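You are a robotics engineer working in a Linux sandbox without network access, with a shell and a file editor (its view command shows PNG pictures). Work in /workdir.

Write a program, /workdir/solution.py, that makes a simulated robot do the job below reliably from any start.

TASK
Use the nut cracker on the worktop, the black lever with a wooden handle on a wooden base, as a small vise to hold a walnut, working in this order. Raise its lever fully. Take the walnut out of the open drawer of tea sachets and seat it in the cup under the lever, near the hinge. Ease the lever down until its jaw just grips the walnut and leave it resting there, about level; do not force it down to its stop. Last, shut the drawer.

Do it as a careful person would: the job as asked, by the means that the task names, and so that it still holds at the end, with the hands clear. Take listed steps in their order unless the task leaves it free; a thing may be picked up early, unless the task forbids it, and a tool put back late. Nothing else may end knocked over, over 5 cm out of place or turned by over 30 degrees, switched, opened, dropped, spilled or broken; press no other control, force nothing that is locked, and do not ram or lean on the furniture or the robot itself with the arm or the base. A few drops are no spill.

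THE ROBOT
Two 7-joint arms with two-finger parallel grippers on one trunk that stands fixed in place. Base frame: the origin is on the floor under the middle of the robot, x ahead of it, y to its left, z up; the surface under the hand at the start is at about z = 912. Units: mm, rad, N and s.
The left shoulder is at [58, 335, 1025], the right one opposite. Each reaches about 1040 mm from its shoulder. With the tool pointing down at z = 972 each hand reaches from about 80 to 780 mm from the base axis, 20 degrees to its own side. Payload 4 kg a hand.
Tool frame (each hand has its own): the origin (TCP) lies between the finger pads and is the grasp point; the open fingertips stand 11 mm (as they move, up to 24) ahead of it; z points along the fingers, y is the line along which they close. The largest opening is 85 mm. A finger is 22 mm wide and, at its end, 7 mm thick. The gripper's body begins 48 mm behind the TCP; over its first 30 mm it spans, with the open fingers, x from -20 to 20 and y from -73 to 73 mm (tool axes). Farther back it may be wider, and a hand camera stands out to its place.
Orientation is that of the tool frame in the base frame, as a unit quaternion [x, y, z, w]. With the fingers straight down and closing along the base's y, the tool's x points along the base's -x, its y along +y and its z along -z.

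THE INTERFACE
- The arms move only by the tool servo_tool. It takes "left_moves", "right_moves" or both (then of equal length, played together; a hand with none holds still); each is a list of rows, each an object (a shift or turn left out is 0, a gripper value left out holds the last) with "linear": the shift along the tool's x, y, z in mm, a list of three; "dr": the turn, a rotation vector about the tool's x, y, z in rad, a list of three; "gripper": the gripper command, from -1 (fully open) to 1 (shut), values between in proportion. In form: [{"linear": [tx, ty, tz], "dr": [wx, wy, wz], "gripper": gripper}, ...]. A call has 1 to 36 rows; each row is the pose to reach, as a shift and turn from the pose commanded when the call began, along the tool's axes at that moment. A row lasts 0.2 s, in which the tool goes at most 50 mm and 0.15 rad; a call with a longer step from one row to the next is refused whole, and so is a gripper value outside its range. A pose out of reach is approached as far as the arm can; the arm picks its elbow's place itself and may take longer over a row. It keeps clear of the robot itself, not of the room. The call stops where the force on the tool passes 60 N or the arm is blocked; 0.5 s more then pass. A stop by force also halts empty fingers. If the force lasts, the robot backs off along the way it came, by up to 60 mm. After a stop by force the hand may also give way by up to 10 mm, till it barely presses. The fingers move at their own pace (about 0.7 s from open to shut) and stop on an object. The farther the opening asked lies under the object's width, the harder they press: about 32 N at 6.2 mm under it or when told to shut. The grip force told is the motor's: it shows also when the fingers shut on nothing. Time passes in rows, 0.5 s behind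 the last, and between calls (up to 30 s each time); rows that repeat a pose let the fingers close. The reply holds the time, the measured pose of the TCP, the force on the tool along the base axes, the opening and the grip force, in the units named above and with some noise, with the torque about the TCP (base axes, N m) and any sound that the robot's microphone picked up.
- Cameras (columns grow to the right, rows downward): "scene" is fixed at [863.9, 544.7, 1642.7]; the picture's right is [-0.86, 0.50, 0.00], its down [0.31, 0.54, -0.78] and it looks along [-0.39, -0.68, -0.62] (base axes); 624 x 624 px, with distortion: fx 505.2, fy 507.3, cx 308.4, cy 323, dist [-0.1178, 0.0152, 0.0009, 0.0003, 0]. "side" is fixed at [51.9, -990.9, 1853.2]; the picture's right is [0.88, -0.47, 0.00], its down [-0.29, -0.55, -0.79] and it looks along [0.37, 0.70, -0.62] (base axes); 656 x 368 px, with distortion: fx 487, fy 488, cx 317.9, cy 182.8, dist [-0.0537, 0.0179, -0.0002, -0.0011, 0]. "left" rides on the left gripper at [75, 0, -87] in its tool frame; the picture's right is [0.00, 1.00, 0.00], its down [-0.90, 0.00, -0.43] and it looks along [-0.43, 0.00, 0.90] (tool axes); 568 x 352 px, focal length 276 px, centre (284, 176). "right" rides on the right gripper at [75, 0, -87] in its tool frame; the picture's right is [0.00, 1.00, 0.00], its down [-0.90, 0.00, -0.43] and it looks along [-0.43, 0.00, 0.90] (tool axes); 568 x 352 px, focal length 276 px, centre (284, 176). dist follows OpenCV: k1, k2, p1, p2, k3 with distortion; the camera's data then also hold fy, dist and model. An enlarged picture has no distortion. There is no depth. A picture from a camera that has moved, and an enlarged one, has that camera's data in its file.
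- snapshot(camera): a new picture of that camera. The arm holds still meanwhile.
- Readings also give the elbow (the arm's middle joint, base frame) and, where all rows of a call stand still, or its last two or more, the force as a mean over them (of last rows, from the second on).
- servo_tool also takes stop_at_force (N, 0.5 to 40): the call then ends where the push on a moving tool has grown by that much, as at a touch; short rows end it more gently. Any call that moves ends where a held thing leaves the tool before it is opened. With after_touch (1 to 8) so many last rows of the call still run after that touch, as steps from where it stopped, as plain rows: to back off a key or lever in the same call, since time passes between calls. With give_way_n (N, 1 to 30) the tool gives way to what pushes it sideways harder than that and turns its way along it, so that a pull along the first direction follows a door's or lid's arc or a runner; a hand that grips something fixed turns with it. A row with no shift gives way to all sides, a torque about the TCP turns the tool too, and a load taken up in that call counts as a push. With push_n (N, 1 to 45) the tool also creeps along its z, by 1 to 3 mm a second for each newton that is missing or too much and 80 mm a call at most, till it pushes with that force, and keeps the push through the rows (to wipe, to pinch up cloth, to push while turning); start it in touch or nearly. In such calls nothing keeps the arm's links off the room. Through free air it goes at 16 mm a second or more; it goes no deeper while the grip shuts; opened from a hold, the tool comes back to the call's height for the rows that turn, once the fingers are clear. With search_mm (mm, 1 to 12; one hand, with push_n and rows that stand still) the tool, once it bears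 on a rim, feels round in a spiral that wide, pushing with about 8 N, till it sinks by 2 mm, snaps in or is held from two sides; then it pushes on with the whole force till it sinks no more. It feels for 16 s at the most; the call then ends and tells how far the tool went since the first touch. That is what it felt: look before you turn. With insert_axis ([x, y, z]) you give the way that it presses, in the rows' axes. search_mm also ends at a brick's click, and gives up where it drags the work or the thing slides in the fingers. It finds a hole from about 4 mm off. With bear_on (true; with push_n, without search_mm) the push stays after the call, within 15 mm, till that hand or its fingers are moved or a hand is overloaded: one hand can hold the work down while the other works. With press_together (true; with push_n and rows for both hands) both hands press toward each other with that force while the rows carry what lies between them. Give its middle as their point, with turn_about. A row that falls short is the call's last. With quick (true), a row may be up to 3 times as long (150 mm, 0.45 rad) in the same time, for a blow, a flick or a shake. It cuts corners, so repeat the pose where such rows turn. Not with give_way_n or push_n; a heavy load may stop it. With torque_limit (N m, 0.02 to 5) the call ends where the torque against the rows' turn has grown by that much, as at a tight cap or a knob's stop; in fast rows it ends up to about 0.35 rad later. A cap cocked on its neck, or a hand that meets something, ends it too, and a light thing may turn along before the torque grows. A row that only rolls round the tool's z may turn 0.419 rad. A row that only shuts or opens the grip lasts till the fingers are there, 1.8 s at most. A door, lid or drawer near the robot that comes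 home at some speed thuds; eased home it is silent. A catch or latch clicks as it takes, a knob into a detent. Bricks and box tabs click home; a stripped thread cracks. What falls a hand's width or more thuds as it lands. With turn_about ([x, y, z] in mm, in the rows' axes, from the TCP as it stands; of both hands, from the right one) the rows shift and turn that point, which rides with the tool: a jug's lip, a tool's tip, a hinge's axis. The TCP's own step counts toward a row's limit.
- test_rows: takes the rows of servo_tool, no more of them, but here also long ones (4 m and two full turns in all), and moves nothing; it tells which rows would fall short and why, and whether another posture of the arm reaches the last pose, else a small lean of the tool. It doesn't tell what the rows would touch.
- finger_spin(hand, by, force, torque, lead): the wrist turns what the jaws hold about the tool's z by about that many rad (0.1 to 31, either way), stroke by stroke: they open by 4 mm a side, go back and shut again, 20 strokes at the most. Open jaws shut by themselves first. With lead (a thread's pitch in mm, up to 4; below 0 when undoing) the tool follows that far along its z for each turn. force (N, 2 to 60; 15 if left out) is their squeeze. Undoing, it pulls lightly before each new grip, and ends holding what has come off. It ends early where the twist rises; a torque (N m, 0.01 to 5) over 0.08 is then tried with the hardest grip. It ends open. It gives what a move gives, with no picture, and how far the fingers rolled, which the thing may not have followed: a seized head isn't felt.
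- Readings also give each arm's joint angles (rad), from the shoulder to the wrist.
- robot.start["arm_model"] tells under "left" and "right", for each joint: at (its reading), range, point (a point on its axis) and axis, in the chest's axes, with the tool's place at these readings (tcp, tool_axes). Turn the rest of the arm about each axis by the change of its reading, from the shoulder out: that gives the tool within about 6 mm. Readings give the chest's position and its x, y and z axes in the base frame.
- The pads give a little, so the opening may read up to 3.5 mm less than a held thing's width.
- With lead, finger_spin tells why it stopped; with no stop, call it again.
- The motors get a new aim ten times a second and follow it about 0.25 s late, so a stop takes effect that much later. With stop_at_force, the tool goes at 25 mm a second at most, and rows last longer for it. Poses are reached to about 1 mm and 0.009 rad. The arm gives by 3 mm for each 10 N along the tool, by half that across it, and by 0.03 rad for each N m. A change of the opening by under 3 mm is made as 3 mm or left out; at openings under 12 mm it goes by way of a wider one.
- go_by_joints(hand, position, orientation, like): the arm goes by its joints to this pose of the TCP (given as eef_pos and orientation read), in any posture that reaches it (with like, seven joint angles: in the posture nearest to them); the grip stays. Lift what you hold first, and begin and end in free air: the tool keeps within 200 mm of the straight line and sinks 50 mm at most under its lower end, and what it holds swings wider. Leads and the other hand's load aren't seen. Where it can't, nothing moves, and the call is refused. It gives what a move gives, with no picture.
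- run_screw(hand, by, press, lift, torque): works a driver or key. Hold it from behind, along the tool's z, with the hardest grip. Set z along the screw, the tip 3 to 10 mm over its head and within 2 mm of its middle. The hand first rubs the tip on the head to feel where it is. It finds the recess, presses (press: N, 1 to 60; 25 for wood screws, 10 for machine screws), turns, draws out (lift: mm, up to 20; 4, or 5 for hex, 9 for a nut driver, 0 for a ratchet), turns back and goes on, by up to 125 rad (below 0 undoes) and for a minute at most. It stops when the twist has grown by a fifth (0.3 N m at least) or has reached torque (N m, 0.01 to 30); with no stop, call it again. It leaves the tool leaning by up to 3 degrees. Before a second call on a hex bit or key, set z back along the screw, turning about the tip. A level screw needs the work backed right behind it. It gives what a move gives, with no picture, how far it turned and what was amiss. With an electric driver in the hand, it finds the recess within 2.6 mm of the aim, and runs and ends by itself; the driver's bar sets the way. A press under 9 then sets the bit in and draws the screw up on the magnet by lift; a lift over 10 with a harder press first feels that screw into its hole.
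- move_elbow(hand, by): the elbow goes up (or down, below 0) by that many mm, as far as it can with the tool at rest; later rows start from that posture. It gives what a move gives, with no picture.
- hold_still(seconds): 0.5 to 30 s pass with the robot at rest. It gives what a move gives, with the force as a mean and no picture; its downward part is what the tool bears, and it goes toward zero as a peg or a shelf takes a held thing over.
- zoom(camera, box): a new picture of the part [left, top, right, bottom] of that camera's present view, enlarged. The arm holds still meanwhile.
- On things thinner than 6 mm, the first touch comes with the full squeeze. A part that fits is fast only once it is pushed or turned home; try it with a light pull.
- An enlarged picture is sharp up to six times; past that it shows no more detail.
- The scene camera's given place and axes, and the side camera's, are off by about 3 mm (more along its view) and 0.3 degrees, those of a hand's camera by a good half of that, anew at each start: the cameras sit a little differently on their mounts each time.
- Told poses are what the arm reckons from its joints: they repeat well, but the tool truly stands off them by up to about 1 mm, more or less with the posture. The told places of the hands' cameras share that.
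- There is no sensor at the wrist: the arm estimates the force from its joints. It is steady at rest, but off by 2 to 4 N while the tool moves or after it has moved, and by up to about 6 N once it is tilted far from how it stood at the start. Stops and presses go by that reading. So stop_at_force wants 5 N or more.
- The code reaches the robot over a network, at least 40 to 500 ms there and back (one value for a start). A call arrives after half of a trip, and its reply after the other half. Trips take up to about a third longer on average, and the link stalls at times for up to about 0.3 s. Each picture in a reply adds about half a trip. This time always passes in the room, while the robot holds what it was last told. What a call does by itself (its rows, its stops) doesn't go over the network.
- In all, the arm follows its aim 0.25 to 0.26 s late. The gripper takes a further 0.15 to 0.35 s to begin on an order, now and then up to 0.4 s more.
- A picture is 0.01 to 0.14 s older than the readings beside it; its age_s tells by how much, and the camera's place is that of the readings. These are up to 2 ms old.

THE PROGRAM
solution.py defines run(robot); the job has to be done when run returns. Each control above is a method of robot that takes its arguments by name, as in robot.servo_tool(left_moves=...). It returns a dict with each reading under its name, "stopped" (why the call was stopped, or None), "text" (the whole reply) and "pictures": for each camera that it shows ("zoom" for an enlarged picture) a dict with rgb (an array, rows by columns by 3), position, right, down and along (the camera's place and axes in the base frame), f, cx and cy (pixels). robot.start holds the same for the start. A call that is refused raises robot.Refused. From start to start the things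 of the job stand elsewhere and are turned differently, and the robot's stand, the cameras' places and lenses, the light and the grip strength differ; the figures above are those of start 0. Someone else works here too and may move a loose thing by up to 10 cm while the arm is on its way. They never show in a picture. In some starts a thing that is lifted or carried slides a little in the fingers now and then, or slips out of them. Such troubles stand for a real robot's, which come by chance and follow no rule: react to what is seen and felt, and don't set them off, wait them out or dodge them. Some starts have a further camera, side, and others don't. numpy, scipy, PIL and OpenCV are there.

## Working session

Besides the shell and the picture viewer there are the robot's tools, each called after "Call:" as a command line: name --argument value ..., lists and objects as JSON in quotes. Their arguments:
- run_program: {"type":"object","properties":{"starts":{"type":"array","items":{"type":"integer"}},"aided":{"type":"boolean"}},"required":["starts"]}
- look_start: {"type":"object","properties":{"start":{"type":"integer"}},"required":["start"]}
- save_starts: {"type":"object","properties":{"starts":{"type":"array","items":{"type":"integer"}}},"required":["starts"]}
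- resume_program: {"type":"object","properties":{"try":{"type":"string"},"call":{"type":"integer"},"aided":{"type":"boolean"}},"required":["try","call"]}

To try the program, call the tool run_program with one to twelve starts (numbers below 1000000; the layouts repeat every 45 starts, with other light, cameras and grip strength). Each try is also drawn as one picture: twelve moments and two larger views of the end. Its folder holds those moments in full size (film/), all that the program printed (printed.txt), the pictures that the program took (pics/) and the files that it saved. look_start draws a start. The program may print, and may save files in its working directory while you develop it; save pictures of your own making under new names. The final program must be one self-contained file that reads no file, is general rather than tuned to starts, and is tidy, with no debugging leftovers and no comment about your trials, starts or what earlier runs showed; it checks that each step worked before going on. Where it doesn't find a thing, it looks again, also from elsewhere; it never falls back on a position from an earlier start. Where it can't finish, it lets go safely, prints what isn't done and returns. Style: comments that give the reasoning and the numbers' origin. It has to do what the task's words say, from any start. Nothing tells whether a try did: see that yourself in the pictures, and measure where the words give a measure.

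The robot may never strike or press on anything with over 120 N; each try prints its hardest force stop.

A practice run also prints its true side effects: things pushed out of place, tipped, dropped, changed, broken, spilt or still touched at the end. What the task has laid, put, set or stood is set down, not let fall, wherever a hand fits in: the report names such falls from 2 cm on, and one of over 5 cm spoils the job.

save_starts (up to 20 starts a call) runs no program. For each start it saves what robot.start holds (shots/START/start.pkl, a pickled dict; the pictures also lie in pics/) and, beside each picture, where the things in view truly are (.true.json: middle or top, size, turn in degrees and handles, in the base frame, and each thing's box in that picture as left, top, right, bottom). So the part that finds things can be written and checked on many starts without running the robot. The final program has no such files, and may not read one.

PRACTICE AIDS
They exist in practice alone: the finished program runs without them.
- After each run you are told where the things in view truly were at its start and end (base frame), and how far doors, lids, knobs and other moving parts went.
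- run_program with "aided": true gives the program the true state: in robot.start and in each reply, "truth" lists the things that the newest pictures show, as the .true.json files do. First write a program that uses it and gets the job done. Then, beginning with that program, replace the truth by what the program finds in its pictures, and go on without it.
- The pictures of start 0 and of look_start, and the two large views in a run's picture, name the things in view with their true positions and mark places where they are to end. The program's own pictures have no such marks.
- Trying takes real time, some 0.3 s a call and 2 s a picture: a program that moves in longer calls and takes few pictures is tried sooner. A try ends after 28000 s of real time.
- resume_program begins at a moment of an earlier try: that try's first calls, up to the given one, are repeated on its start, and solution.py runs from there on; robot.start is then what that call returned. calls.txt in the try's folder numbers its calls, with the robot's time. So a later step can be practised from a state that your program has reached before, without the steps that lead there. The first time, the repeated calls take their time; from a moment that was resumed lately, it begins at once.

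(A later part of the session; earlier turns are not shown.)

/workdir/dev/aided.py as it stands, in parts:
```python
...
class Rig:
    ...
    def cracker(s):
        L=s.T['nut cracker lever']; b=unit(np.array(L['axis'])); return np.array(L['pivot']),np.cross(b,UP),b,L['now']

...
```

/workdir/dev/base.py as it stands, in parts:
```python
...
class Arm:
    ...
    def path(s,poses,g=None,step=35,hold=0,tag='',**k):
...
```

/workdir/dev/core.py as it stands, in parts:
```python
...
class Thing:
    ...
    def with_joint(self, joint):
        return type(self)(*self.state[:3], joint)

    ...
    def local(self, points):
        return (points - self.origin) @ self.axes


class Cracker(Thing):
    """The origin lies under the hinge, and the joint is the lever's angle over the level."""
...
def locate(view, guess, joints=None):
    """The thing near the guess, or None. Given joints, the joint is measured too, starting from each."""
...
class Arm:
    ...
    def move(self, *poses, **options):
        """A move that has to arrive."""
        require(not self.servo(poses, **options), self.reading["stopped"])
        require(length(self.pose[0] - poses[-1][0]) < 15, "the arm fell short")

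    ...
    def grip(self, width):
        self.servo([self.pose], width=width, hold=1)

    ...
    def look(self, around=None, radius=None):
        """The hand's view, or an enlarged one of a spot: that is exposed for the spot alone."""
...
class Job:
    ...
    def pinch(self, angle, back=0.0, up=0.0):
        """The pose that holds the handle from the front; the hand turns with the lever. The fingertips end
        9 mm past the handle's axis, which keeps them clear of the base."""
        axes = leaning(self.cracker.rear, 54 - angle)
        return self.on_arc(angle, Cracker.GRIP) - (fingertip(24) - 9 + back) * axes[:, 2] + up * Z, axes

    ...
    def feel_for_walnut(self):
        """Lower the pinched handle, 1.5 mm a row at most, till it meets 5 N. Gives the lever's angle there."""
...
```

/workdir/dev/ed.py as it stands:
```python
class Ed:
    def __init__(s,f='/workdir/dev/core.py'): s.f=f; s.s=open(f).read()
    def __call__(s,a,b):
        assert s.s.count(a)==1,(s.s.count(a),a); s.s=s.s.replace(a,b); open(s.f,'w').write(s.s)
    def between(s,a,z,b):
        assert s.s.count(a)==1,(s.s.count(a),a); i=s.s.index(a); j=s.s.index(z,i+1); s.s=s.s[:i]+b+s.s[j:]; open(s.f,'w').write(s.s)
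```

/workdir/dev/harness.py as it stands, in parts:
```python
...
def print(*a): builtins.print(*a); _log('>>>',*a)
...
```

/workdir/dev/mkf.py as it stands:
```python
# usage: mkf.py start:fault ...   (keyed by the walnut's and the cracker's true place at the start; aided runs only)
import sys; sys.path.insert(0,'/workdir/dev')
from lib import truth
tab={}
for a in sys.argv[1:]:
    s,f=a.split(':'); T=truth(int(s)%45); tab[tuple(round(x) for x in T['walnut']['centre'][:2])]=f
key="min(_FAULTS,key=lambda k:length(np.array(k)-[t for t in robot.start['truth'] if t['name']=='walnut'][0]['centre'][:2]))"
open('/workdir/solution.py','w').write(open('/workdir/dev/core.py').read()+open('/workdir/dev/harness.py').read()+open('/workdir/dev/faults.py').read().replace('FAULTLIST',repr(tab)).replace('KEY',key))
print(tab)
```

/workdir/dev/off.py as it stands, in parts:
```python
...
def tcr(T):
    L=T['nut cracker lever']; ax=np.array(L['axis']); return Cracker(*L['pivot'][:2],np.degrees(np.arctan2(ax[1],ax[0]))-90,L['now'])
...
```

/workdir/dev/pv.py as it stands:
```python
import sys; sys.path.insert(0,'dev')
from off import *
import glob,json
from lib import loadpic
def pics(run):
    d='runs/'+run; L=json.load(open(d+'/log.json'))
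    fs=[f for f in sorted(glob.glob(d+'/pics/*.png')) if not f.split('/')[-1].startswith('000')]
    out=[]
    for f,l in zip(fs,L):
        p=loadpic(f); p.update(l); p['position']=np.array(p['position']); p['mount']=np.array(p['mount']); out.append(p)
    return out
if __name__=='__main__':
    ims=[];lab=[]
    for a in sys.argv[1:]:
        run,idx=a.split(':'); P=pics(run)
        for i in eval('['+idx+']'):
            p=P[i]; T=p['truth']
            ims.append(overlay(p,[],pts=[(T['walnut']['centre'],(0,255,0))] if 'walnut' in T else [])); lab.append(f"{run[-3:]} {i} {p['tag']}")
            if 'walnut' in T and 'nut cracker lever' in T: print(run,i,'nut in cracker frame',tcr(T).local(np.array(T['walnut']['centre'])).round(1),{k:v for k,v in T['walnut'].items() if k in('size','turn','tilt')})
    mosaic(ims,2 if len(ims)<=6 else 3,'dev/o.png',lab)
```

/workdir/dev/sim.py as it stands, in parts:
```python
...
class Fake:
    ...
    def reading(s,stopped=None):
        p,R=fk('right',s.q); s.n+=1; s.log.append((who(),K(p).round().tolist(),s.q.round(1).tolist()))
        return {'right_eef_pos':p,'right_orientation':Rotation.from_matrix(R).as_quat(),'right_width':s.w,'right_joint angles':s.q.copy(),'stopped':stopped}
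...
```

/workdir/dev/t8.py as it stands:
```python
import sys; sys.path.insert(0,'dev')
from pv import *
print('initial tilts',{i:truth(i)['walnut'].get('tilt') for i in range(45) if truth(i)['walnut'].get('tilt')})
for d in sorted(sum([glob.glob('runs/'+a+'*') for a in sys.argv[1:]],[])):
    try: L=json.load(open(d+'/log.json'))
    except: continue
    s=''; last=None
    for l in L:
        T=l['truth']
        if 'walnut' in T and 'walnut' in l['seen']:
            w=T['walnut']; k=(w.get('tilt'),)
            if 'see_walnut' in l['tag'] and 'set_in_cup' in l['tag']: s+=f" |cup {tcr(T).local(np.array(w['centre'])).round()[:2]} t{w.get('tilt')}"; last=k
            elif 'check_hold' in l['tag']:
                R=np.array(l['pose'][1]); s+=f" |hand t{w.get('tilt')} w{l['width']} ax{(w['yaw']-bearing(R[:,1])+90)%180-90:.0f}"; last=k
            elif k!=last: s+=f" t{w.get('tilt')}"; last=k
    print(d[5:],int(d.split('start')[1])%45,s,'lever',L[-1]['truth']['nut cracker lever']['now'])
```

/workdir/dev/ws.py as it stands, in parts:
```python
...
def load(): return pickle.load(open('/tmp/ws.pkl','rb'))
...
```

```bash
cd /workdir; grep -h -B1 "^    drawer\|NONE drawer" runs/021_start4/out.txt | cut -c1-120; echo; for d in runs/015* runs/019* runs/021*; do echo -n "$d "; grep -h "^    drawer\|NONE drawer" $d/out.txt | tail -1; done; python3 dev/pv.py 021_start4:22,23
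```

```text
  pic5 snapshot find_walnut.see_drawer
    drawer 494 547 h-44.9 j251.1 sup0.85 err 0.5 0.4 j1.1
--
  pic22 snapshot shut_drawer.see_drawer
    drawer 493 546 h-44.8 j249.2 sup0.97 err -0.6 -0.2 j-0.8
--
  pic23 snapshot shut_drawer.see_drawer
    drawer 493 646 h-45.0 j9.3 sup0.66 err -0.6 99.5 j9.3

runs/015_start104     drawer 443 594 h-45.5 j9.0 sup0.94 err -0.7 -3.1 j9.0
runs/015_start107     drawer 443 593 h-45.8 j8.7 sup0.99 err -0.9 -4.3 j8.7
runs/015_start110     drawer 446 595 h-45.9 j8.8 sup0.89 err 2.4 -2.3 j8.8
runs/015_start112     drawer 442 593 h-45.8 j8.1 sup0.99 err -1.3 -3.7 j8.1
runs/015_start121     drawer 443 594 h-44.8 j3.5 sup0.83 err -0.5 -2.9 j3.5
runs/015_start127     drawer 493 544 h-45.5 j8.3 sup0.99 err -1.1 -2.8 j8.3
runs/015_start128     drawer 448 594 h-46.3 j10.9 sup0.89 err 4.8 -3.1 j10.9
runs/015_start129     drawer 443 549 h-44.6 j-2.5 sup0.80 err -1.3 2.6 j-2.5
runs/019_start130     drawer 446 544 h-45.7 j9.6 sup0.98 err 1.5 -2.9 j9.6
runs/019_start131     drawer 443 592 h-45.4 j8.2 sup1.00 err -0.8 -4.6 j8.2
runs/019_start132     drawer 493 544 h-45.3 j7.3 sup1.00 err -1.0 -2.6 j7.3
runs/019_start133     drawer 442 593 h-44.9 j3.2 sup0.98 err -1.3 -3.5 j3.2
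runs/019_start134     drawer 447 592 h-45.3 j9.1 sup0.89 err 3.4 -4.5 j9.1
runs/019_start135     drawer 445 544 h-45.7 j9.0 sup1.00 err 0.6 -2.2 j9.0
runs/019_start136     drawer 446 595 h-46.5 j8.2 sup0.88 err 2.0 -1.7 j8.2
runs/019_start149     drawer 446 594 h-45.1 j9.0 sup0.98 err 2.9 -2.8 j9.0
runs/021_start0     drawer 444 543 h-45.1 j8.2 sup0.96 err 0.1 -4.1 j8.2
runs/021_start1     drawer 447 593 h-45.8 j7.8 sup0.87 err 3.3 -3.8 j7.8
runs/021_start2     drawer 447 596 h-45.5 j4.4 sup0.88 err 3.0 -1.2 j4.4
runs/021_start3     drawer 443 593 h-45.4 j7.4 sup0.99 err -0.1 -3.5 j7.4
runs/021_start4     drawer 493 646 h-45.0 j9.3 sup0.66 err -0.6 99.5 j9.3
runs/021_start5     drawer 448 594 h-45.6 j9.9 sup0.97 err 4.1 -2.4 j9.9
021_start4 22 nut in cracker frame [-48.1   1.4  38. ] {'size': [36.0, 31.0, 31.0], 'tilt': 103}
021_start4 23 nut in cracker frame [-48.1   1.4  38. ] {'size': [36.0, 31.0, 31.0], 'tilt': 103}
```

View /workdir/dev/o.png

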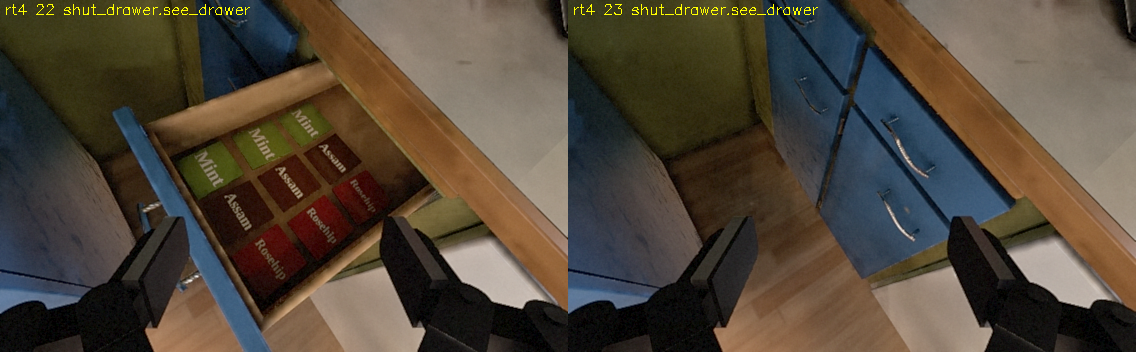

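```bash
cd /workdir; cat > /tmp/e2.py <<'EOF'
import sys; sys.path.insert(0,'/workdir/dev')
from ed import Ed
rep=Ed()
rep('''        seen = locate(self.arm.look(), self.drawer, joints)
        self.drawer = seen or self.drawer
        return seen
''','''        seen = locate(self.arm.look(), self.drawer, joints) or self.drawer
        # With its sachets hidden it looks like its neighbours, so then only its opening is taken over.
        self.drawer = seen if seen.joint > 100 else self.drawer.with_joint(seen.joint)
''')
EOF
python3 /tmp/e2.py; python3 dev/mkf.py 7:cr_early 8:cr_take 9:cr_carry 10:nut_moved 11:slide 14:none
```

```text
{(674, 79): 'cr_early', (701, 156): 'cr_take', (707, 153): 'cr_carry', (721, 218): 'nut_moved', (724, 113): 'slide', (739, 156): 'none'}
```

Call:
run_program --starts '[7,8,9,10,11,14]' --aided true

```text
start 7: the program ran to its end; ended at 313 s after 143 calls; force stops 0; side effects: none; picture: runs/022_start7/film.png
truly, at the start (base frame, mm): nut cracker lever middle [642.0, -260.0, 961.0], turned to -6.0 degrees (shut -6.0, open 80.0); walnut middle [674.0, 79.0, 766.0], turned -167.0 degrees; nut cracker cup top [706.0, -324.0, 935.0], turned -135.0 degrees; toaster drawer middle [705.0, 68.0, 771.0], slid to 250.0 (shut 0.0, open 340.0); tea sachet middle [576.0, 96.0, 749.0], turned -132.0 degrees; tea sachet middle [627.0, 147.0, 749.0], turned -135.0 degrees; tea sachet middle [676.0, 199.0, 749.0], turned -134.0 degrees; tea sachet middle [632.0, 38.0, 749.0], turned -131.0 degrees
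truly, at the end (base frame, mm): nut cracker lever middle [642.0, -261.0, 977.0], turned to 0.7 degrees (shut -6.0, open 80.0); walnut middle [707.0, -335.0, 952.0], turned -174.0 degrees; nut cracker cup top [707.0, -325.0, 935.0], turned -135.0 degrees; toaster drawer middle [882.0, -109.0, 771.0], slid to -0.0 (shut 0.0, open 340.0); tea sachet middle [761.0, -89.0, 749.0], turned -131.0 degrees; tea sachet middle [815.0, -41.0, 749.0], turned -135.0 degrees; tea sachet middle [864.0, 11.0, 749.0], turned -134.0 degrees; dishwasher heavy button middle [459.0, -254.0, 806.0], slid to -0.0 (shut 0.0, open 2.0); nut cracker middle [657.0, -276.0, 950.0], turned -135.0 degrees; dishwasher normal button middle [431.0, -282.0, 806.0], slid to -0.0 (shut 0.0, open 2.0); tea sachet middle [817.0, -147.0, 749.0], turned -130.0 degrees
truly, parts that move: nut cracker lever turns from -6 (shut) to 80 (open) degrees: -6 at the start, -6 to 80 on the way, 0.7 at the end; toaster drawer slides from 0 (shut) to 340 (open) mm: 250 at the start, -0 to 250 on the way, -0 at the end; dishwasher heavy button slides from 0 (shut) to 2 (open) mm: -0 at the start, -0 to -0 on the way, -0 at the end; dishwasher normal button slides from 0 (shut) to 2 (open) mm: -0 at the start, -0 to -0 on the way, -0 at the end; dishwasher quick button slides from 0 (shut) to 2 (open) mm: -0 at the start, -0 to -0 on the way, -0 at the end; dishwasher cancel button slides from 0 (shut) to 2 (open) mm: -0 at the start, -0 to -0 on the way, -0 at the end; browning dial turns from 0 (shut) to 180 (open) degrees: 90 at the start, 90 to 90 on the way, 90 at the end; microwave pizza key slides from 0 (shut) to 2 (open) mm: -0 at the start, -0 to -0 on the way, -0 at the end
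INJECT cr_early
Done: the lever rests on the walnut at 0.4 degrees, and the drawer is shut.

start 8: the program ran to its end; ended at 345 s after 162 calls; force stops 0; side effects: none; picture: runs/022_start8/film.png
truly, at the start (base frame, mm): nut cracker lever middle [497.0, -333.0, 961.0], turned to -6.0 degrees (shut -6.0, open 80.0); walnut middle [701.0, 156.0, 766.0], turned -111.0 degrees; nut cracker cup top [561.0, -397.0, 935.0], turned -135.0 degrees; toaster drawer middle [705.0, 138.0, 771.0], slid to 250.0 (shut 0.0, open 340.0); nut cracker middle [512.0, -348.0, 950.0], turned -135.0 degrees
truly, at the end (base frame, mm): nut cracker lever middle [495.0, -333.0, 974.0], turned to -0.4 degrees (shut -6.0, open 80.0); walnut middle [561.0, -399.0, 951.0], turned -138.0 degrees; nut cracker cup top [561.0, -398.0, 935.0], turned -135.0 degrees; toaster drawer middle [882.0, -38.0, 771.0], slid to -0.0 (shut 0.0, open 340.0); tea sachet middle [756.0, -13.0, 749.0], turned -132.0 degrees; tea sachet middle [807.0, 37.0, 749.0], turned -135.0 degrees; tea sachet middle [856.0, 89.0, 749.0], turned -134.0 degrees; dishwasher heavy button middle [459.0, -183.0, 806.0], slid to -0.0 (shut 0.0, open 2.0); tea sachet middle [812.0, -72.0, 749.0], turned -131.0 degrees; dishwasher normal button middle [431.0, -211.0, 806.0], slid to -0.0 (shut 0.0, open 2.0)
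truly, parts that move: nut cracker lever turns from -6 (shut) to 80 (open) degrees: -6 at the start, -6 to 80 on the way, -0.4 at the end; toaster drawer slides from 0 (shut) to 340 (open) mm: 250 at the start, -0 to 250 on the way, -0 at the end; dishwasher cancel button slides from 0 (shut) to 2 (open) mm: -0 at the start, -0 to -0 on the way, -0 at the end; dishwasher quick button slides from 0 (shut) to 2 (open) mm: -0 at the start, -0 to -0 on the way, -0 at the end; dishwasher start button slides from 0 (shut) to 2 (open) mm: -0 at the start, -0 to -0 on the way, -0 at the end; dishwasher normal button slides from 0 (shut) to 2 (open) mm: -0 at the start, -0 to -0 on the way, -0 at the end; dishwasher heavy button slides from 0 (shut) to 2 (open) mm: -0 at the start, -0 to -0 on the way, -0 at the end; toaster cancel button slides from 0 (shut) to 2 (open) mm: -0 at the start, -0 to -0 on the way, -0 at the end
INJECT cr_take
Could not raise the lever at this attempt: the nut cracker has been moved.
Done: the lever rests on the walnut at -0.5 degrees, and the drawer is shut.

start 9: the program ran to its end; ended at 362 s after 159 calls; force stops 0; side effects: none; picture: runs/022_start9/film.png
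truly, at the start (base frame, mm): nut cracker lever middle [649.0, -366.0, 961.0], turned to -6.0 degrees (shut -6.0, open 80.0); walnut middle [707.0, 153.0, 766.0], turned 81.0 degrees; nut cracker cup top [713.0, -430.0, 935.0], turned -135.0 degrees; toaster drawer middle [705.0, 138.0, 771.0], slid to 250.0 (shut 0.0, open 340.0)
truly, at the end (base frame, mm): nut cracker lever middle [648.0, -366.0, 974.0], turned to -0.3 degrees (shut -6.0, open 80.0); walnut middle [713.0, -430.0, 951.0], turned 63.0 degrees; nut cracker cup top [713.0, -431.0, 935.0], turned -135.0 degrees; toaster drawer middle [882.0, -38.0, 771.0], slid to -0.0 (shut 0.0, open 340.0); tea sachet middle [762.0, -19.0, 749.0], turned -132.0 degrees; tea sachet middle [816.0, 29.0, 749.0], turned -135.0 degrees; tea sachet middle [865.0, 80.0, 749.0], turned -134.0 degrees; tea sachet middle [819.0, -79.0, 749.0], turned -131.0 degrees
truly, parts that move: nut cracker lever turns from -6 (shut) to 80 (open) degrees: -6 at the start, -6 to 80 on the way, -0.3 at the end; toaster drawer slides from 0 (shut) to 340 (open) mm: 250 at the start, -0 to 250 on the way, -0 at the end; dishwasher quick button slides from 0 (shut) to 2 (open) mm: -0 at the start, -0 to -0 on the way, -0 at the end; dishwasher cancel button slides from 0 (shut) to 2 (open) mm: -0 at the start, -0 to -0 on the way, -0 at the end; dishwasher normal button slides from 0 (shut) to 2 (open) mm: -0 at the start, -0 to -0 on the way, -0 at the end; dishwasher start button slides from 0 (shut) to 2 (open) mm: -0 at the start, -0 to -0 on the way, -0 at the end; dishwasher heavy button slides from 0 (shut) to 2 (open) mm: -0 at the start, -0 to -0 on the way, -0 at the end; toaster cancel button slides from 0 (shut) to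 2 (open) mm: -0 at the start, -0 to -0 on the way, -0 at the end
INJECT cr_carry
Could not seat the walnut in the cup at this attempt: the cup is not where it was.
Done: the lever rests on the walnut at -0.7 degrees, and the drawer is shut.

start 10: the program ran to its end; ended at 326 s after 153 calls; force stops 0; side effects: none; picture: runs/022_start10/film.png
truly, at the start (base frame, mm): nut cracker lever middle [528.0, -246.0, 961.0], turned to -6.0 degrees (shut -6.0, open 80.0); walnut middle [721.0, 218.0, 766.0], turned 142.0 degrees; nut cracker cup top [593.0, -310.0, 935.0], turned -135.0 degrees; toaster drawer middle [705.0, 138.0, 771.0], slid to 250.0 (shut 0.0, open 340.0); nut cracker middle [543.0, -260.0, 950.0], turned -135.0 degrees
truly, at the end (base frame, mm): nut cracker lever middle [528.0, -247.0, 977.0], turned to 1.0 degrees (shut -6.0, open 80.0); walnut middle [583.0, -309.0, 952.0], turned 76.0 degrees; nut cracker cup top [593.0, -311.0, 935.0], turned -135.0 degrees; toaster drawer middle [882.0, -38.0, 771.0], slid to -0.0 (shut 0.0, open 340.0); tea sachet middle [757.0, -15.0, 749.0], turned -132.0 degrees; tea sachet middle [809.0, 36.0, 749.0], turned -135.0 degrees; tea sachet middle [858.0, 88.0, 749.0], turned -134.0 degrees; tea sachet middle [814.0, -73.0, 749.0], turned -131.0 degrees
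truly, parts that move: nut cracker lever turns from -6 (shut) to 80 (open) degrees: -6 at the start, -6 to 80 on the way, 1 at the end; toaster drawer slides from 0 (shut) to 340 (open) mm: 250 at the start, -0 to 250 on the way, -0 at the end; dishwasher normal button slides from 0 (shut) to 2 (open) mm: -0 at the start, -0 to -0 on the way, -0 at the end; dishwasher quick button slides from 0 (shut) to 2 (open) mm: -0 at the start, -0 to -0 on the way, -0 at the end; dishwasher cancel button slides from 0 (shut) to 2 (open) mm: -0 at the start, -0 to -0 on the way, -0 at the end; dishwasher start button slides from 0 (shut) to 2 (open) mm: -0 at the start, -0 to -0 on the way, -0 at the end; browning dial turns from 0 (shut) to 180 (open) degrees: 90 at the start, 90 to 90 on the way, 90 at the end; toaster cancel button slides from 0 (shut) to 2 (open) mm: -0 at the start, -0 to -0 on the way, -0 at the end
INJECT nut_moved
Could not seat the walnut in the cup at this attempt: the walnut is no longer there.
Done: the lever rests on the walnut at 0.9 degrees, and the drawer is shut.

start 11: the program ran to its end; ended at 311 s after 143 calls; force stops 0; side effects: none; picture: runs/022_start11/film.png
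truly, at the start (base frame, mm): nut cracker lever middle [594.0, -237.0, 961.0], turned to -6.0 degrees (shut -6.0, open 80.0); walnut middle [724.0, 113.0, 766.0], turned 109.0 degrees; nut cracker cup top [658.0, -301.0, 935.0], turned -135.0 degrees; toaster drawer middle [705.0, 138.0, 771.0], slid to 250.0 (shut 0.0, open 340.0)
truly, at the end (base frame, mm): nut cracker lever middle [594.0, -238.0, 976.0], turned to 0.4 degrees (shut -6.0, open 80.0); walnut middle [649.0, -302.0, 952.0], turned 88.0 degrees; nut cracker cup top [659.0, -303.0, 935.0], turned -135.0 degrees; toaster drawer middle [882.0, -38.0, 771.0], slid to -0.0 (shut 0.0, open 340.0); tea sachet middle [763.0, -20.0, 749.0], turned -132.0 degrees; tea sachet middle [814.0, 31.0, 749.0], turned -135.0 degrees; tea sachet middle [863.0, 83.0, 749.0], turned -134.0 degrees; dishwasher heavy button middle [459.0, -183.0, 806.0], slid to -0.0 (shut 0.0, open 2.0); tea sachet middle [819.0, -78.0, 749.0], turned -131.0 degrees
truly, parts that move: nut cracker lever turns from -6 (shut) to 80 (open) degrees: -6 at the start, -6 to 80 on the way, 0.4 at the end; toaster drawer slides from 0 (shut) to 340 (open) mm: 250 at the start, -0 to 250 on the way, -0 at the end; dishwasher normal button slides from 0 (shut) to 2 (open) mm: -0 at the start, -0 to -0 on the way, -0 at the end; dishwasher quick button slides from 0 (shut) to 2 (open) mm: -0 at the start, -0 to -0 on the way, -0 at the end; dishwasher heavy button slides from 0 (shut) to 2 (open) mm: -0 at the start, -0 to -0 on the way, -0 at the end; dishwasher cancel button slides from 0 (shut) to 2 (open) mm: -0 at the start, -0 to -0 on the way, -0 at the end; dishwasher start button slides from 0 (shut) to 2 (open) mm: -0 at the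 start, -0 to -0 on the way, -0 at the end; browning dial turns from 0 (shut) to 180 (open) degrees: 90 at the start, 90 to 90 on the way, 90 at the end
INJECT slide
Done: the lever rests on the walnut at 0.0 degrees, and the drawer is shut.

start 14: the program ran to its end; ended at 355 s after 149 calls; force stops 0; side effects: none; picture: runs/022_start14/film.png
truly, at the start (base frame, mm): nut cracker lever middle [593.0, -310.0, 961.0], turned to -6.0 degrees (shut -6.0, open 80.0); walnut middle [739.0, 156.0, 765.0], turned -141.0 degrees; nut cracker cup top [657.0, -374.0, 935.0], turned -135.0 degrees; toaster drawer middle [705.0, 138.0, 771.0], slid to 250.0 (shut 0.0, open 340.0)
truly, at the end (base frame, mm): nut cracker lever middle [594.0, -310.0, 972.0], turned to -1.4 degrees (shut -6.0, open 80.0); walnut middle [660.0, -384.0, 951.0], turned -172.0 degrees; nut cracker cup top [659.0, -375.0, 935.0], turned -135.0 degrees; toaster drawer middle [882.0, -38.0, 771.0], slid to -0.0 (shut 0.0, open 340.0); tea sachet middle [762.0, -20.0, 749.0], turned -133.0 degrees; tea sachet middle [814.0, 30.0, 749.0], turned -135.0 degrees; tea sachet middle [863.0, 82.0, 749.0], turned -134.0 degrees; dishwasher heavy button middle [459.0, -183.0, 806.0], slid to -0.0 (shut 0.0, open 2.0); tea sachet middle [818.0, -77.0, 749.0], turned -131.0 degrees
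truly, parts that move: nut cracker lever turns from -6 (shut) to 80 (open) degrees: -6 at the start, -6 to 80 on the way, -1.4 at the end; toaster drawer slides from 0 (shut) to 340 (open) mm: 250 at the start, -0 to 250 on the way, -0 at the end; dishwasher cancel button slides from 0 (shut) to 2 (open) mm: -0 at the start, -0 to -0 on the way, -0 at the end; dishwasher quick button slides from 0 (shut) to 2 (open) mm: -0 at the start, -0 to -0 on the way, -0 at the end; dishwasher normal button slides from 0 (shut) to 2 (open) mm: -0 at the start, -0 to -0 on the way, -0 at the end; dishwasher heavy button slides from 0 (shut) to 2 (open) mm: -0 at the start, -0 to -0 on the way, -0 at the end; dishwasher start button slides from 0 (shut) to 2 (open) mm: -0 at the start, -0 to -0 on the way, -0 at the end; toaster cancel button slides from 0 (shut) to 2 (open) mm: -0 at the start, -0 to -0 on the way, -0 at the end
Done: the lever rests on the walnut at -1.9 degrees, and the drawer is shut.
```

```bash
cd /workdir; python3 dev/t8.py 022 2>&1 | cut -c1-220; python3 dev/sm.py 022 | cut -c1-200 | head -80; for s in 7 10 11; do echo == $s; grep -E "feel_for|leave_handle|lower_lever.take_handle|^se lower_lever " runs/022_start$s/out.txt | grep -v "^go\|pic" | cut -c1-170; done
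```

```text
initial tilts {3: 15, 14: 22, 31: 19, 36: 12, 40: 14, 42: 11}
022_start10 10  t0 |hand t0 w32.4 ax25 |cup [-45.  -1.] t0 t39 lever 1.0
022_start11 11  t0 |hand t1 w33.1 ax39 t0 |cup [-45.  -0.] t0 t42 lever 0.4
022_start14 14  t22 |hand t24 w32.0 ax-34 t44 |cup [-40.   1.] t44 t75 lever -1.4
022_start7 7  t0 |hand t5 w33.2 ax-40 t0 |cup [-43.  -0.] t0 t43 lever 0.7
022_start8 8  t0 |hand t0 w35.7 ax-3 |cup [-43.  -0.] t0 lever -0.4
022_start9 9  t0 |hand t0 w35.5 ax4 t1 t0 |hand t0 w34.4 ax16 |cup [-45.   1.] t0 t1 lever -0.3
== 022_start10 minsup 0.81 minsure 0.38 ['Done:t 0.9 ']
      >>> INJECT nut_moved
      pic7 see_walnut<pick_walnut: nut 354 608 765 sure0.40 err -2.1 -55.5 -0.9
      pic8 see_walnut<pick_walnut: nut 321 610 766 sure0.41 err -34.7 -54.5 -0.3
      >>> Could not seat the walnut in the cup at this attempt: the walnut is no longer there.
      pic13 check_hold<bring_walnut: nut 557 306 967 sure0.38 err 0.9 -3.7 0.3
      pic16 see_walnut<set_in_cup: nut 641 194 951 sure0.92 err 2.2 -4.8 0.0
== 022_start11 minsup 0.81 minsure 0.38 ['Done:t 0.0 ']
      >>> INJECT slide
      pic9 check_hold<bring_walnut: nut 562 357 966 sure0.38 err 0.2 -4.3 6.1
      pic12 see_walnut<set_in_cup: nut 681 248 952 sure0.91 err 3.1 -4.6 0.7
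== 022_start14 minsup 0.78 minsure 0.49 ['Done:t -1.9']
      pic11 check_hold<bring_walnut: nut 565 311 966 sure0.49 err 1.7 0.9 2.0
== 022_start7 minsup 0.82 minsure 0.52 ['Done:t 0.4 ']
      >>> INJECT cr_early
      pic10 check_hold<bring_walnut: nut 616 380 968 sure0.52 err 1.5 1.4 0.7
== 022_start8 minsup 0.83 minsure 0.51 ['Done:t -0.5']
      >>> INJECT cr_take
      >>> Could not raise the lever at this attempt: the nut cracker has been moved.
      REFUSED go_by_joints it found no way there; nothing moved
      se swing.swing t65 p[447 44 1216] F[-1 -1 -1] w85.2  ['right hand out of reach, approached as far as the arm can: row 4 (row 4: joint 6 at its end (1 is at the shoulder); short by 7.0 mm and 0.0
      pic11 check_hold<bring_walnut: nut 567 225 965 sure0.51 err 0.9 -0.2 0.5
== 022_start9 minsup 0.76 minsure 0.34 ['Done:t -0.7']
      >>> INJECT cr_carry
      pic9 check_hold<bring_walnut: nut 595 340 967 sure0.41 err -0.0 -1.6 1.0
      pic10 set_in_cup<seat_walnut: locate NONE nut cracker
      >>> Could not seat the walnut in the cup at this attempt: the cup is not where it was.
      pic13 see_walnut<pick_walnut: nut 680 240 947 sure0.72 err 2.9 -2.8 -0.3
      pic14 see_walnut<pick_walnut: nut 679 240 947 sure0.69 err 1.8 -2.5 -0.3
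      pic15 check_hold<bring_walnut: nut 667 241 977 sure0.34 err -0.1 -0.9 -1.4
      pic17 set_in_cup<seat_walnut: nut cracker 854 199 h-44.7 j80.0 sup0.76 err 0.8 -0.3 h0.3 j-0.0 (true 80.0)
== 7
se raise_lever.leave_handle t70 p[573 269 1100] F[-2 -1 -0] w50.4 q[0.4 0.4 -0.0 1.2 0.4 1.4 -1.3]  
se raise_lever.leave_handle t71 p[544 169 1153] F[-2 0 0] w50.4 q[0.4 0.2 -0.0 1.4 0.4 1.4 -1.2]  
se leave_handle.see_cracker t83 p[707 102 1122] F[-2 -0 1] w85.3 q[-0.7 0.2 -0.0 1.9 -1.3 1.0 0.6]  
se lower_lever t224 p[541 268 1016] F[-2 -1 1] w23.9 q[0.8 0.5 0.1 1.7 0.9 1.1 -1.9]  
se lower_lever.feel_for_walnut t230 p[537 268 983] F[-2 -1 4] w23.9 q[0.9 0.6 0.2 1.8 1.0 1.1 -2.2] stopped in row 25 (right hand): the force on the tool changed by as mu
se lower_lever.leave_handle t232 p[537 268 982] F[-2 -0 2] w50.4 q[0.9 0.6 0.2 1.8 1.0 1.1 -2.2]  
se lower_lever.leave_handle t234 p[491 168 1020] F[-1 1 2] w50.4 q[1.0 0.3 0.2 2.0 1.0 1.1 -2.3]  
se leave_handle.see_cracker t251 p[709 102 1097] F[-1 1 2] w85.3 q[-0.7 0.2 0.1 2.0 -1.4 1.0 0.6]  
== 10
se raise_lever.leave_handle t77 p[481 199 1101] F[-0 1 -1] w50.4 q[0.6 0.2 -0.0 1.5 0.4 1.3 -1.5]  
se raise_lever.leave_handle t79 p[452 99 1151] F[-1 1 -1] w50.4 q[0.6 -0.0 -0.0 1.7 0.4 1.5 -1.4]  
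se leave_handle.see_cracker t90 p[615 32 1121] F[2 -1 -1] w85.2 q[-0.7 -0.0 0.3 2.2 -1.2 1.2 0.7]  
se lower_lever t241 p[449 199 1016] F[-0 0 0] w24.0 q[1.0 0.3 0.1 1.9 0.8 1.2 -2.1]  
se lower_lever.feel_for_walnut t246 p[446 199 986] F[-0 2 2] w24.0 q[1.1 0.5 0.1 1.9 1.0 1.2 -2.3] stopped in row 22 (right hand): the force on the tool changed by as muc
se lower_lever.leave_handle t248 p[446 199 986] F[-1 2 2] w50.4 q[1.1 0.5 0.1 1.9 1.0 1.2 -2.3]  
se lower_lever.leave_handle t249 p[400 98 1024] F[-0 2 2] w50.4 q[1.2 0.2 0.0 2.1 0.9 1.4 -2.4]  
se leave_handle.see_cracker t267 p[616 31 1098] F[0 -1 -3] w85.2 q[-0.8 0.0 0.1 2.2 -1.3 1.2 0.8]  
== 11
se raise_lever.leave_handle t77 p[522 252 1100] F[-2 4 2] w50.5 q[0.5 0.4 -0.0 1.3 0.4 1.4 -1.4]  
se raise_lever.leave_handle t79 p[493 151 1152] F[-0 3 2] w50.5 q[0.5 0.1 -0.0 1.5 0.4 1.4 -1.3]  
se leave_handle.see_cracker t91 p[655 84 1121] F[-1 3 -0] w85.1 q[-0.7 0.1 0.1 2.1 -1.3 1.0 0.6]  
se lower_lever t226 p[491 251 1016] F[-1 3 2] w23.9 q[0.9 0.4 0.1 1.7 0.9 1.2 -2.0]  
se lower_lever.feel_for_walnut t232 p[487 251 983] F[-1 2 3] w23.9 q[1.0 0.6 0.1 1.8 1.0 1.1 -2.3] stopped in row 25 (right hand): the force on the tool changed by as muc
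se lower_lever.leave_handle t233 p[487 251 983] F[-2 1 2] w50.5 q[1.0 0.6 0.1 1.8 1.0 1.1 -2.3]  
se lower_lever.leave_handle t235 p[441 151 1020] F[-3 1 2] w50.5 q[1.1 0.3 0.1 2.1 1.0 1.3 -2.3]  
se leave_handle.see_cracker t252 p[657 84 1097] F[-1 3 2] w85.1 q[-0.7 0.1 0.0 2.1 -1.4 1.0 0.7]  
```

```bash
cd /workdir; cat > dev/t10.py <<'EOF'
import sys; sys.path.insert(0,'dev')
from pv import *
for d in sorted(sum([glob.glob('runs/'+a+'*') for a in sys.argv[1:]],[])):
    L=json.load(open(d+'/log.json')); s=''; on=False
    for l in L:
        T=l['truth']
        if 'see_walnut' in l['tag'] and 'set_in_cup' in l['tag']: on=True; o=tcr(T)
        if on and 'drawer' not in l['tag']:
            w=T['walnut']; c=tcr(T); p=c.local(np.array(w['centre'])).round(); m=o.local(c.origin).round()
            s+=f" | {l['tag'].split('.')[0][:6]}{'' if 'walnut' in l['seen'] else '?'} ({p[0]+45:.0f},{p[1]:.0f}) t{w['tilt']} y{(w['yaw']+45+90)%180-90:.0f} c({m[0]:.0f},{m[1]:.0f})"
    print(d[5:],s,L[-1]['truth']['nut cracker lever']['now'])
EOF
python3 dev/t10.py 015 019 021 022
```

```text
015_start104  | set_in (-4,4) t0 y43 c(0,0) | lower_ (-4,4) t0 y43 c(0,0) | lower_ (-4,4) t0 y43 c(0,0) | take_h (-4,4) t0 y43 c(0,0) | leave_ (5,-6) t77 y56 c(1,1) -3.5
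015_start107  | set_in (10,-0) t27 y-77 c(0,0) | lower_ (10,-0) t27 y-77 c(0,0) | lower_ (10,-0) t27 y-77 c(0,0) | take_h (10,-0) t27 y-77 c(0,0) | leave_ (10,-0) t44 y-76 c(0,0) -0.5
015_start110  | set_in (-2,-2) t0 y-17 c(0,0) | lower_ (-2,-2) t0 y-17 c(0,0) | lower_ (-2,-2) t0 y-17 c(0,0) | take_h (-2,-2) t0 y-17 c(0,0) | leave_ (-2,-2) t1 y-18 c(0,0) -0.3
015_start112  | set_in (-1,-1) t0 y-20 c(0,0) | lower_ (-1,-1) t0 y-20 c(0,0) | lower_ (-1,-1) t0 y-20 c(0,0) | take_h (-1,-1) t0 y-20 c(0,0) | leave_ (-2,-0) t1 y-20 c(0,-1) -0.3
015_start121  | set_in (1,6) t0 y29 c(0,0) | lower_ (1,6) t0 y29 c(0,0) | lower_ (1,6) t0 y29 c(0,0) | take_h (1,6) t0 y29 c(0,0) | leave_ (1,6) t0 y28 c(-1,1) -0.4
015_start127  | set_in (3,1) t0 y-71 c(0,0) | lower_ (3,1) t0 y-71 c(0,0) | lower_ (3,1) t0 y-71 c(0,0) | take_h (3,1) t0 y-71 c(0,0) | leave_ (4,-0) t0 y-72 c(1,1) -0.4
015_start128  | set_in (-4,-1) t0 y61 c(0,0) | lower_ (-4,-1) t0 y61 c(0,0) | lower_ (-4,-1) t0 y61 c(0,0) | take_h (-4,-1) t0 y61 c(0,0) | leave_ (-3,-1) t1 y62 c(0,0) -0.3
015_start129  | set_in (5,1) t0 y15 c(0,0) | lower_ (5,1) t0 y15 c(0,0) | lower_ (5,1) t0 y15 c(0,0) | take_h (5,1) t0 y15 c(0,0) | leave_ (4,-0) t1 y15 c(-0,1) -0.3
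019_start130  | set_in (5,-3) t0 y64 c(0,0) | lower_ (5,-3) t0 y64 c(0,0) | lower_ (5,-3) t0 y64 c(0,0) | take_h (5,-3) t0 y64 c(0,0) | leave_ (6,-2) t1 y64 c(-1,-1) -0.3
019_start131  | set_in (1,-0) t0 y-25 c(0,0) | lower_ (1,-0) t0 y-25 c(0,0) | lower_ (1,-0) t0 y-25 c(0,0) | take_h (1,-0) t0 y-25 c(0,0) | leave_ (1,-0) t0 y-25 c(1,1) -0.4
019_start132  | set_in (3,-1) t0 y-32 c(0,0) | lower_ (3,-1) t0 y-32 c(0,0) | lower_ (3,-1) t0 y-32 c(0,0) | take_h (3,-1) t0 y-32 c(0,0) | leave_ (2,-0) t0 y-33 c(1,-1) -0.4
019_start133  | set_in (2,2) t0 y-81 c(0,0) | lower_ (2,2) t0 y-81 c(0,0) | lower_ (2,2) t0 y-81 c(0,0) | take_h (2,2) t0 y-81 c(0,0) | leave_ (3,1) t0 y-81 c(-1,1) -0.4
019_start134  | set_in (1,-0) t0 y-18 c(0,0) | lower_ (1,-0) t0 y-18 c(0,0) | lower_ (1,-0) t0 y-18 c(0,0) | take_h (1,-0) t0 y-18 c(0,0) | leave_ (2,-8) t44 y-14 c(-1,1) -0.6
019_start135  | set_in (9,4) t33 y67 c(0,0) | lower_ (9,4) t33 y67 c(0,0) | lower_ (8,3) t32 y68 c(0,0) | take_h (8,3) t32 y68 c(0,0) | leave_ (8,3) t42 y73 c(0,0) 1.9
019_start136  | set_in (5,-2) t0 y66 c(0,0) | lower_ (5,-2) t0 y66 c(0,0) | lower_ (4,-1) t0 y65 c(0,0) | take_h (4,-1) t0 y65 c(0,0) | leave_ (4,-2) t1 y65 c(0,0) -0.4
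019_start149  | set_in (8,-2) t54 y67 c(0,0) | lower_ (8,-2) t54 y67 c(0,0) | lower_ (5,-2) t44 y65 c(0,0) | take_h (5,-2) t44 y65 c(0,0) | leave_ (7,-4) t77 y84 c(-0,-3) -3.6
021_start0  | set_in (6,4) t180 y25 c(0,0) | lower_ (6,4) t180 y25 c(0,0) | lower_ (6,4) t180 y25 c(0,0) | take_h (6,4) t180 y25 c(0,0) | leave_ (7,-8) t135 y12 c(0,0) -0.6
021_start1  | set_in (5,0) t82 y-85 c(0,0) | lower_ (5,0) t82 y-85 c(0,0) | lower_ (5,0) t82 y-85 c(0,0) | take_h (5,0) t82 y-85 c(0,0) | leave_ (5,0) t81 y-86 c(1,-1) -3.6
021_start2  | set_in (1,-0) t78 y72 c(0,0) | lower_ (1,-0) t78 y72 c(0,0) | lower_ (1,-0) t78 y72 c(0,0) | take_h (1,-0) t78 y72 c(0,0) | leave_ (-4,6) t103 y76 c(1,1) -1.2
021_start3  | set_in (0,-0) t0 y41 c(0,0) | lower_ (0,-0) t0 y41 c(0,0) | lower_ (0,-0) t0 y41 c(0,0) | take_h (0,-0) t0 y41 c(0,0) | leave_ (7,-7) t43 y37 c(1,-1) 0.6
021_start4  | set_in (3,-2) t78 y67 c(0,0) | lower_ (3,-2) t78 y67 c(0,0) | lower_ (3,-2) t78 y67 c(0,0) | take_h (3,-2) t78 y67 c(0,0) | leave_ (-3,1) t103 y63 c(0,0) -2.9
021_start5  | set_in (2,-2) t78 y34 c(0,0) | lower_ (2,-2) t78 y34 c(0,0) | lower_ (2,-2) t78 y34 c(0,0) | take_h (2,-2) t78 y34 c(0,0) | leave_ (3,-3) t80 y36 c(-1,-1) -3.2
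022_start10  | set_in (0,-1) t0 y-64 c(0,0) | lower_ (0,-1) t0 y-64 c(0,0) | lower_ (0,-1) t0 y-64 c(0,0) | take_h (0,-1) t0 y-64 c(0,0) | leave_ (-7,-5) t39 y-59 c(-1,-1) 1.0
022_start11  | set_in (0,-0) t0 y-51 c(0,0) | lower_ (0,-0) t0 y-51 c(0,0) | lower_ (0,-0) t0 y-51 c(0,0) | take_h (0,-0) t0 y-51 c(0,0) | leave_ (-7,-6) t42 y-47 c(1,-1) 0.4
022_start14  | set_in (5,1) t44 y53 c(0,0) | lower_ (5,1) t44 y53 c(0,0) | lower_ (5,1) t44 y53 c(0,0) | take_h (5,1) t44 y53 c(0,0) | leave_ (8,-6) t75 y53 c(0,0) -1.4
022_start7  | set_in (2,-0) t0 y46 c(0,0) | lower_ (2,-0) t0 y46 c(0,0) | lower_ (2,-0) t0 y46 c(0,0) | take_h (2,-0) t0 y46 c(0,0) | leave_ (8,-7) t43 y51 c(1,-0) 0.7
022_start8  | set_in (2,-0) t0 y87 c(0,0) | lower_ (2,-0) t0 y87 c(0,0) | lower_ (2,-0) t0 y87 c(0,0) | take_h (2,-0) t0 y87 c(0,0) | leave_ (3,-1) t0 y87 c(0,0) -0.4
022_start9  | set_in (0,1) t0 y-72 c(0,0) | lower_ (0,1) t0 y-72 c(0,0) | lower_ (0,1) t0 y-72 c(0,0) | take_h (0,1) t0 y-72 c(0,0) | leave_ (0,1) t1 y-72 c(0,0) -0.3
```

```bash
cd /workdir; grep -n "" runs/022_start7/calls.txt | sed -n 88,112p | cut -c1-160; grep -n "lower_lever\|take_handle" runs/022_start7/out.txt | tail -22 | cut -c1-130; grep -A1 "lower_lever.see_cracker\|confirm" runs/022_start7/out.txt | grep "nut cracker" | tail -3
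```

```text
88:88 174.7 s servo_tool
89:89 174.9 s snapshot
90:90 178.8 s go_by_joints
91:91 181.1 s go_by_joints
92:92 182.7 s servo_tool
93:93 184.4 s servo_tool
94:94 189.9 s servo_tool
95:95 191.6 s servo_tool
96:96 193.7 s go_by_joints
97:97 195.6 s servo_tool
98:98 195.8 s snapshot
99:99 199.4 s go_by_joints
100:100 201.2 s go_by_joints
101:101 203.3 s go_by_joints
102:102 205.3 s go_by_joints
103:103 207.2 s go_by_joints
104:104 209.5 s go_by_joints
105:105 209.7 s snapshot
106:106 211.9 s servo_tool
107:107 214.3 s servo_tool
108:108 216.5 s servo_tool
109:109 224.5 s servo_tool
110:110 230.2 s servo_tool
111:111 231.9 s servo_tool
112:112 233.6 s servo_tool
29:  pic3 snapshot take_handle.confirm_cracker
31:se take_handle.take_handle t60 p[477 269 1022] F[-3 -1 1] w50.4 q[1.0 0.6 0.1 1.7 1.0 1.3 -2.2]  
32:se take_handle.take_handle t62 p[537 269 957] F[-4 -1 2] w50.0 q[0.9 0.7 0.1 1.8 1.2 1.1 -2.4]  
33:se take_handle.take_handle t65 p[537 269 957] F[-4 -1 1] w23.9 q[0.9 0.7 0.1 1.8 1.2 1.1 -2.4]  
103:se lower_lever.see_cracker t175 p[708 101 1161] F[-1 -1 2] w85.3 q[-0.7 0.2 0.0 1.8 -1.2 1.1 0.4]  
104:  pic14 snapshot lower_lever.see_cracker
108:se lower_lever.guide_lever t183 p[742 195 1153] F[-1 -0 2] w40.0 q[-0.7 0.6 -0.1 1.7 -1.7 1.4 -0.6]  
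109:se lower_lever.guide_lever t184 p[742 265 1152] F[-2 -1 2] w40.0 q[-0.6 0.7 -0.1 1.6 -1.7 1.3 -0.6]  
110:se lower_lever.guide_lever t190 p[617 262 1060] F[-1 -2 3] w40.0 q[-0.4 0.5 -0.1 1.9 -1.5 1.2 0.2]  
111:se lower_lever.guide_lever t192 p[631 198 1087] F[-1 1 2] w40.0 q[-0.6 0.5 -0.0 1.9 -1.4 1.3 0.2]  
113:se lower_lever.see_cracker t196 p[708 101 1122] F[-1 -1 1] w85.3 q[-0.7 0.2 0.1 1.9 -1.3 1.0 0.6]  
114:  pic15 snapshot lower_lever.see_cracker
122:  pic16 snapshot take_handle.confirm_cracker
124:se take_handle.take_handle t212 p[547 268 1196] F[-2 -1 1] w50.0 q[0.5 0.4 0.0 0.9 0.4 1.6 -1.2]  
125:se take_handle.take_handle t214 p[573 268 1102] F[0 -1 1] w50.0 q[0.4 0.4 0.0 1.2 0.4 1.4 -1.2]  
126:se take_handle.take_handle t216 p[572 269 1102] F[-2 -1 1] w23.9 q[0.4 0.4 0.0 1.2 0.4 1.4 -1.2]  
127:se lower_lever t224 p[541 268 1016] F[-2 -1 1] w23.9 q[0.8 0.5 0.1 1.7 0.9 1.1 -1.9]  
128:se lower_lever.feel_for_walnut t230 p[537 268 983] F[-2 -1 4] w23.9 q[0.9 0.6 0.2 1.8 1.0 1.1 -2.2] stopped in row 25 (right h
129:se lower_lever.leave_handle t232 p[537 268 982] F[-2 -0 2] w50.4 q[0.9 0.6 0.2 1.8 1.0 1.1 -2.2]  
130:se lower_lever.leave_handle t234 p[491 168 1020] F[-1 1 2] w50.4 q[1.0 0.3 0.2 2.0 1.0 1.1 -2.3]  
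    nut cracker 775 269 h-44.7 j79.7 sup0.84 err 2.4 -0.8 h-0.1 j-0.3 (true 80.0)
    nut cracker 774 269 h-44.5 j30.4 sup0.90 err 1.7 -1.0 h0.1 j-0.1 (true 30.5)
    nut cracker 770 272 h-44.4 j30.4 sup0.84 err -2.6 1.5 h0.2 j-0.1 (true 30.5)
```

```bash
cd /workdir; cat > dev/stub.py <<'EOF'

def run(robot):
    r=robot.hold_still(seconds=0.5); r['pictures']={}; robot.start=r
    job=Job(robot); arm=job.arm
    p=774*_U+270.2*_V; job.cracker=Cracker(p[0],p[1],-44.5,30.4)
    def tell(tag):
        r=robot.snapshot(camera='right'); T={t['name']:t for t in r['truth']}; L=T.get('nut cracker lever'); w=T.get('walnut')
        print(tag,'L',L and (L['now'],L['pivot']),'nut',w and (w.get('tilt'),w['centre']),'F',arm.reading['right_wrist_force'])
    self=job; angle=30.4
    arm.move(self.pinch(angle, 70, 30), width=50, hold=3)
    arm.move(self.pinch(angle, 35), self.pinch(angle), step=15); tell('at')
    arm.grip(19); tell('shut')
    arm.move(*map(self.pinch, np.linspace(self.cracker.joint, 8, 34)), hold=2); tell('arc')
    a=self.feel_for_walnut(); tell('touch')
    arm.grip(50); tell('open')
EOF
cat dev/core.py dev/harness.py dev/stub.py > solution.py
```

```text
(no output)
```

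Call:
resume_program --try "022_start7" --call 105 --aided true

```text
start 7: the program ran to its end; ended at 235 s after 12 calls; force stops 0; side effects: none; picture: runs/023_start7/film.png
truly, at the start (base frame, mm): nut cracker lever middle [642.0, -260.0, 961.0], turned to -6.0 degrees (shut -6.0, open 80.0); walnut middle [674.0, 79.0, 766.0], turned -167.0 degrees; nut cracker cup top [706.0, -324.0, 935.0], turned -135.0 degrees; toaster drawer middle [705.0, 68.0, 771.0], slid to 250.0 (shut 0.0, open 340.0); tea sachet middle [576.0, 96.0, 749.0], turned -132.0 degrees; tea sachet middle [627.0, 147.0, 749.0], turned -135.0 degrees; tea sachet middle [676.0, 199.0, 749.0], turned -134.0 degrees; tea sachet middle [632.0, 38.0, 749.0], turned -131.0 degrees
truly, at the end (base frame, mm): nut cracker lever middle [641.0, -260.0, 974.0], turned to -0.4 degrees (shut -6.0, open 80.0); walnut middle [706.0, -326.0, 951.0], turned -178.0 degrees; nut cracker cup top [706.0, -325.0, 935.0], turned -135.0 degrees; toaster drawer middle [705.0, 68.0, 771.0], slid to 250.0 (shut 0.0, open 340.0); nut cracker middle [656.0, -275.0, 950.0], turned -135.0 degrees; tea sachet middle [690.0, -18.0, 749.0], turned -138.0 degrees; browning dial middle [871.0, -279.0, 954.0], turned to 90.0 degrees (shut 0.0, open 180.0); tea sachet middle [632.0, 38.0, 749.0], turned -131.0 degrees; tea sachet middle [742.0, 31.0, 749.0], turned -131.0 degrees; tea sachet middle [576.0, 96.0, 749.0], turned -132.0 degrees; small pull-out board middle [916.0, -143.0, 858.0], slid to 0.0 (shut 0.0, open 300.0); tea sachet middle [685.0, 89.0, 749.0], turned -132.0 degrees; microwave three key middle [969.0, -124.0, 1053.0], slid to -0.0 (shut 0.0, open 2.0); tea sachet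 middle [627.0, 147.0, 749.0], turned -135.0 degrees; microwave zero key middle [974.0, -103.0, 985.0], slid to -0.0 (shut 0.0, open 2.0); microwave reheat key middle [969.0, -124.0, 1075.0], slid to -0.0 (shut 0.0, open 2.0)
truly, parts that move: nut cracker lever turns from -6 (shut) to 80 (open) degrees: -6 at the start, -6 to 80 on the way, -0.4 at the end; toaster drawer slides from 0 (shut) to 340 (open) mm: 250 at the start, 250 to 250 on the way, 250 at the end; dishwasher heavy button slides from 0 (shut) to 2 (open) mm: -0 at the start, -0 to -0 on the way, -0 at the end; dishwasher normal button slides from 0 (shut) to 2 (open) mm: -0 at the start, -0 to -0 on the way, -0 at the end; dishwasher quick button slides from 0 (shut) to 2 (open) mm: -0 at the start, -0 to -0 on the way, -0 at the end; dishwasher cancel button slides from 0 (shut) to 2 (open) mm: -0 at the start, -0 to -0 on the way, -0 at the end; browning dial turns from 0 (shut) to 180 (open) degrees: 90 at the start, 90 to 90 on the way, 90 at the end; microwave pizza key slides from 0 (shut) to 2 (open) mm: -0 at the start, -0 to -0 on the way, -0 at the end
at L (30.5, [737.0, -355.0, 975.0]) nut (0, [706.0, -325.0, 951.0]) F [-1.4, -0.1, 0.9]
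shut L (30.4, [737.0, -355.0, 975.0]) nut (0, [705.0, -326.0, 951.0]) F [-2.0, 0.0, 1.3]
arc L (8.0, [737.0, -356.0, 975.0]) nut (0, [706.0, -326.0, 951.0]) F [-2.1, 1.2, 2.8]
touch L (-0.6, [737.0, -356.0, 975.0]) nut (0, [706.0, -326.0, 951.0]) F [-2.4, 0.7, 4.6]
open L (-0.4, [737.0, -356.0, 975.0]) nut (0, [706.0, -326.0, 951.0]) F [-2.6, 1.4, 2.5]
```

```bash
cd /workdir; cat > dev/stub2.py <<'EOF'

def run(robot):
    for k in range(2):
        r=robot.snapshot(camera='right'); T={t['name']:t for t in r['truth']}; L=T.get('nut cracker lever'); w=T.get('walnut')
        print('L',L and (L['now'],L['pivot']),'nut',w and (w.get('tilt'),w['centre']))
        robot.hold_still(seconds=2)
EOF
cat dev/core.py dev/harness.py dev/stub2.py > solution.py
```

```text
(no output)
```

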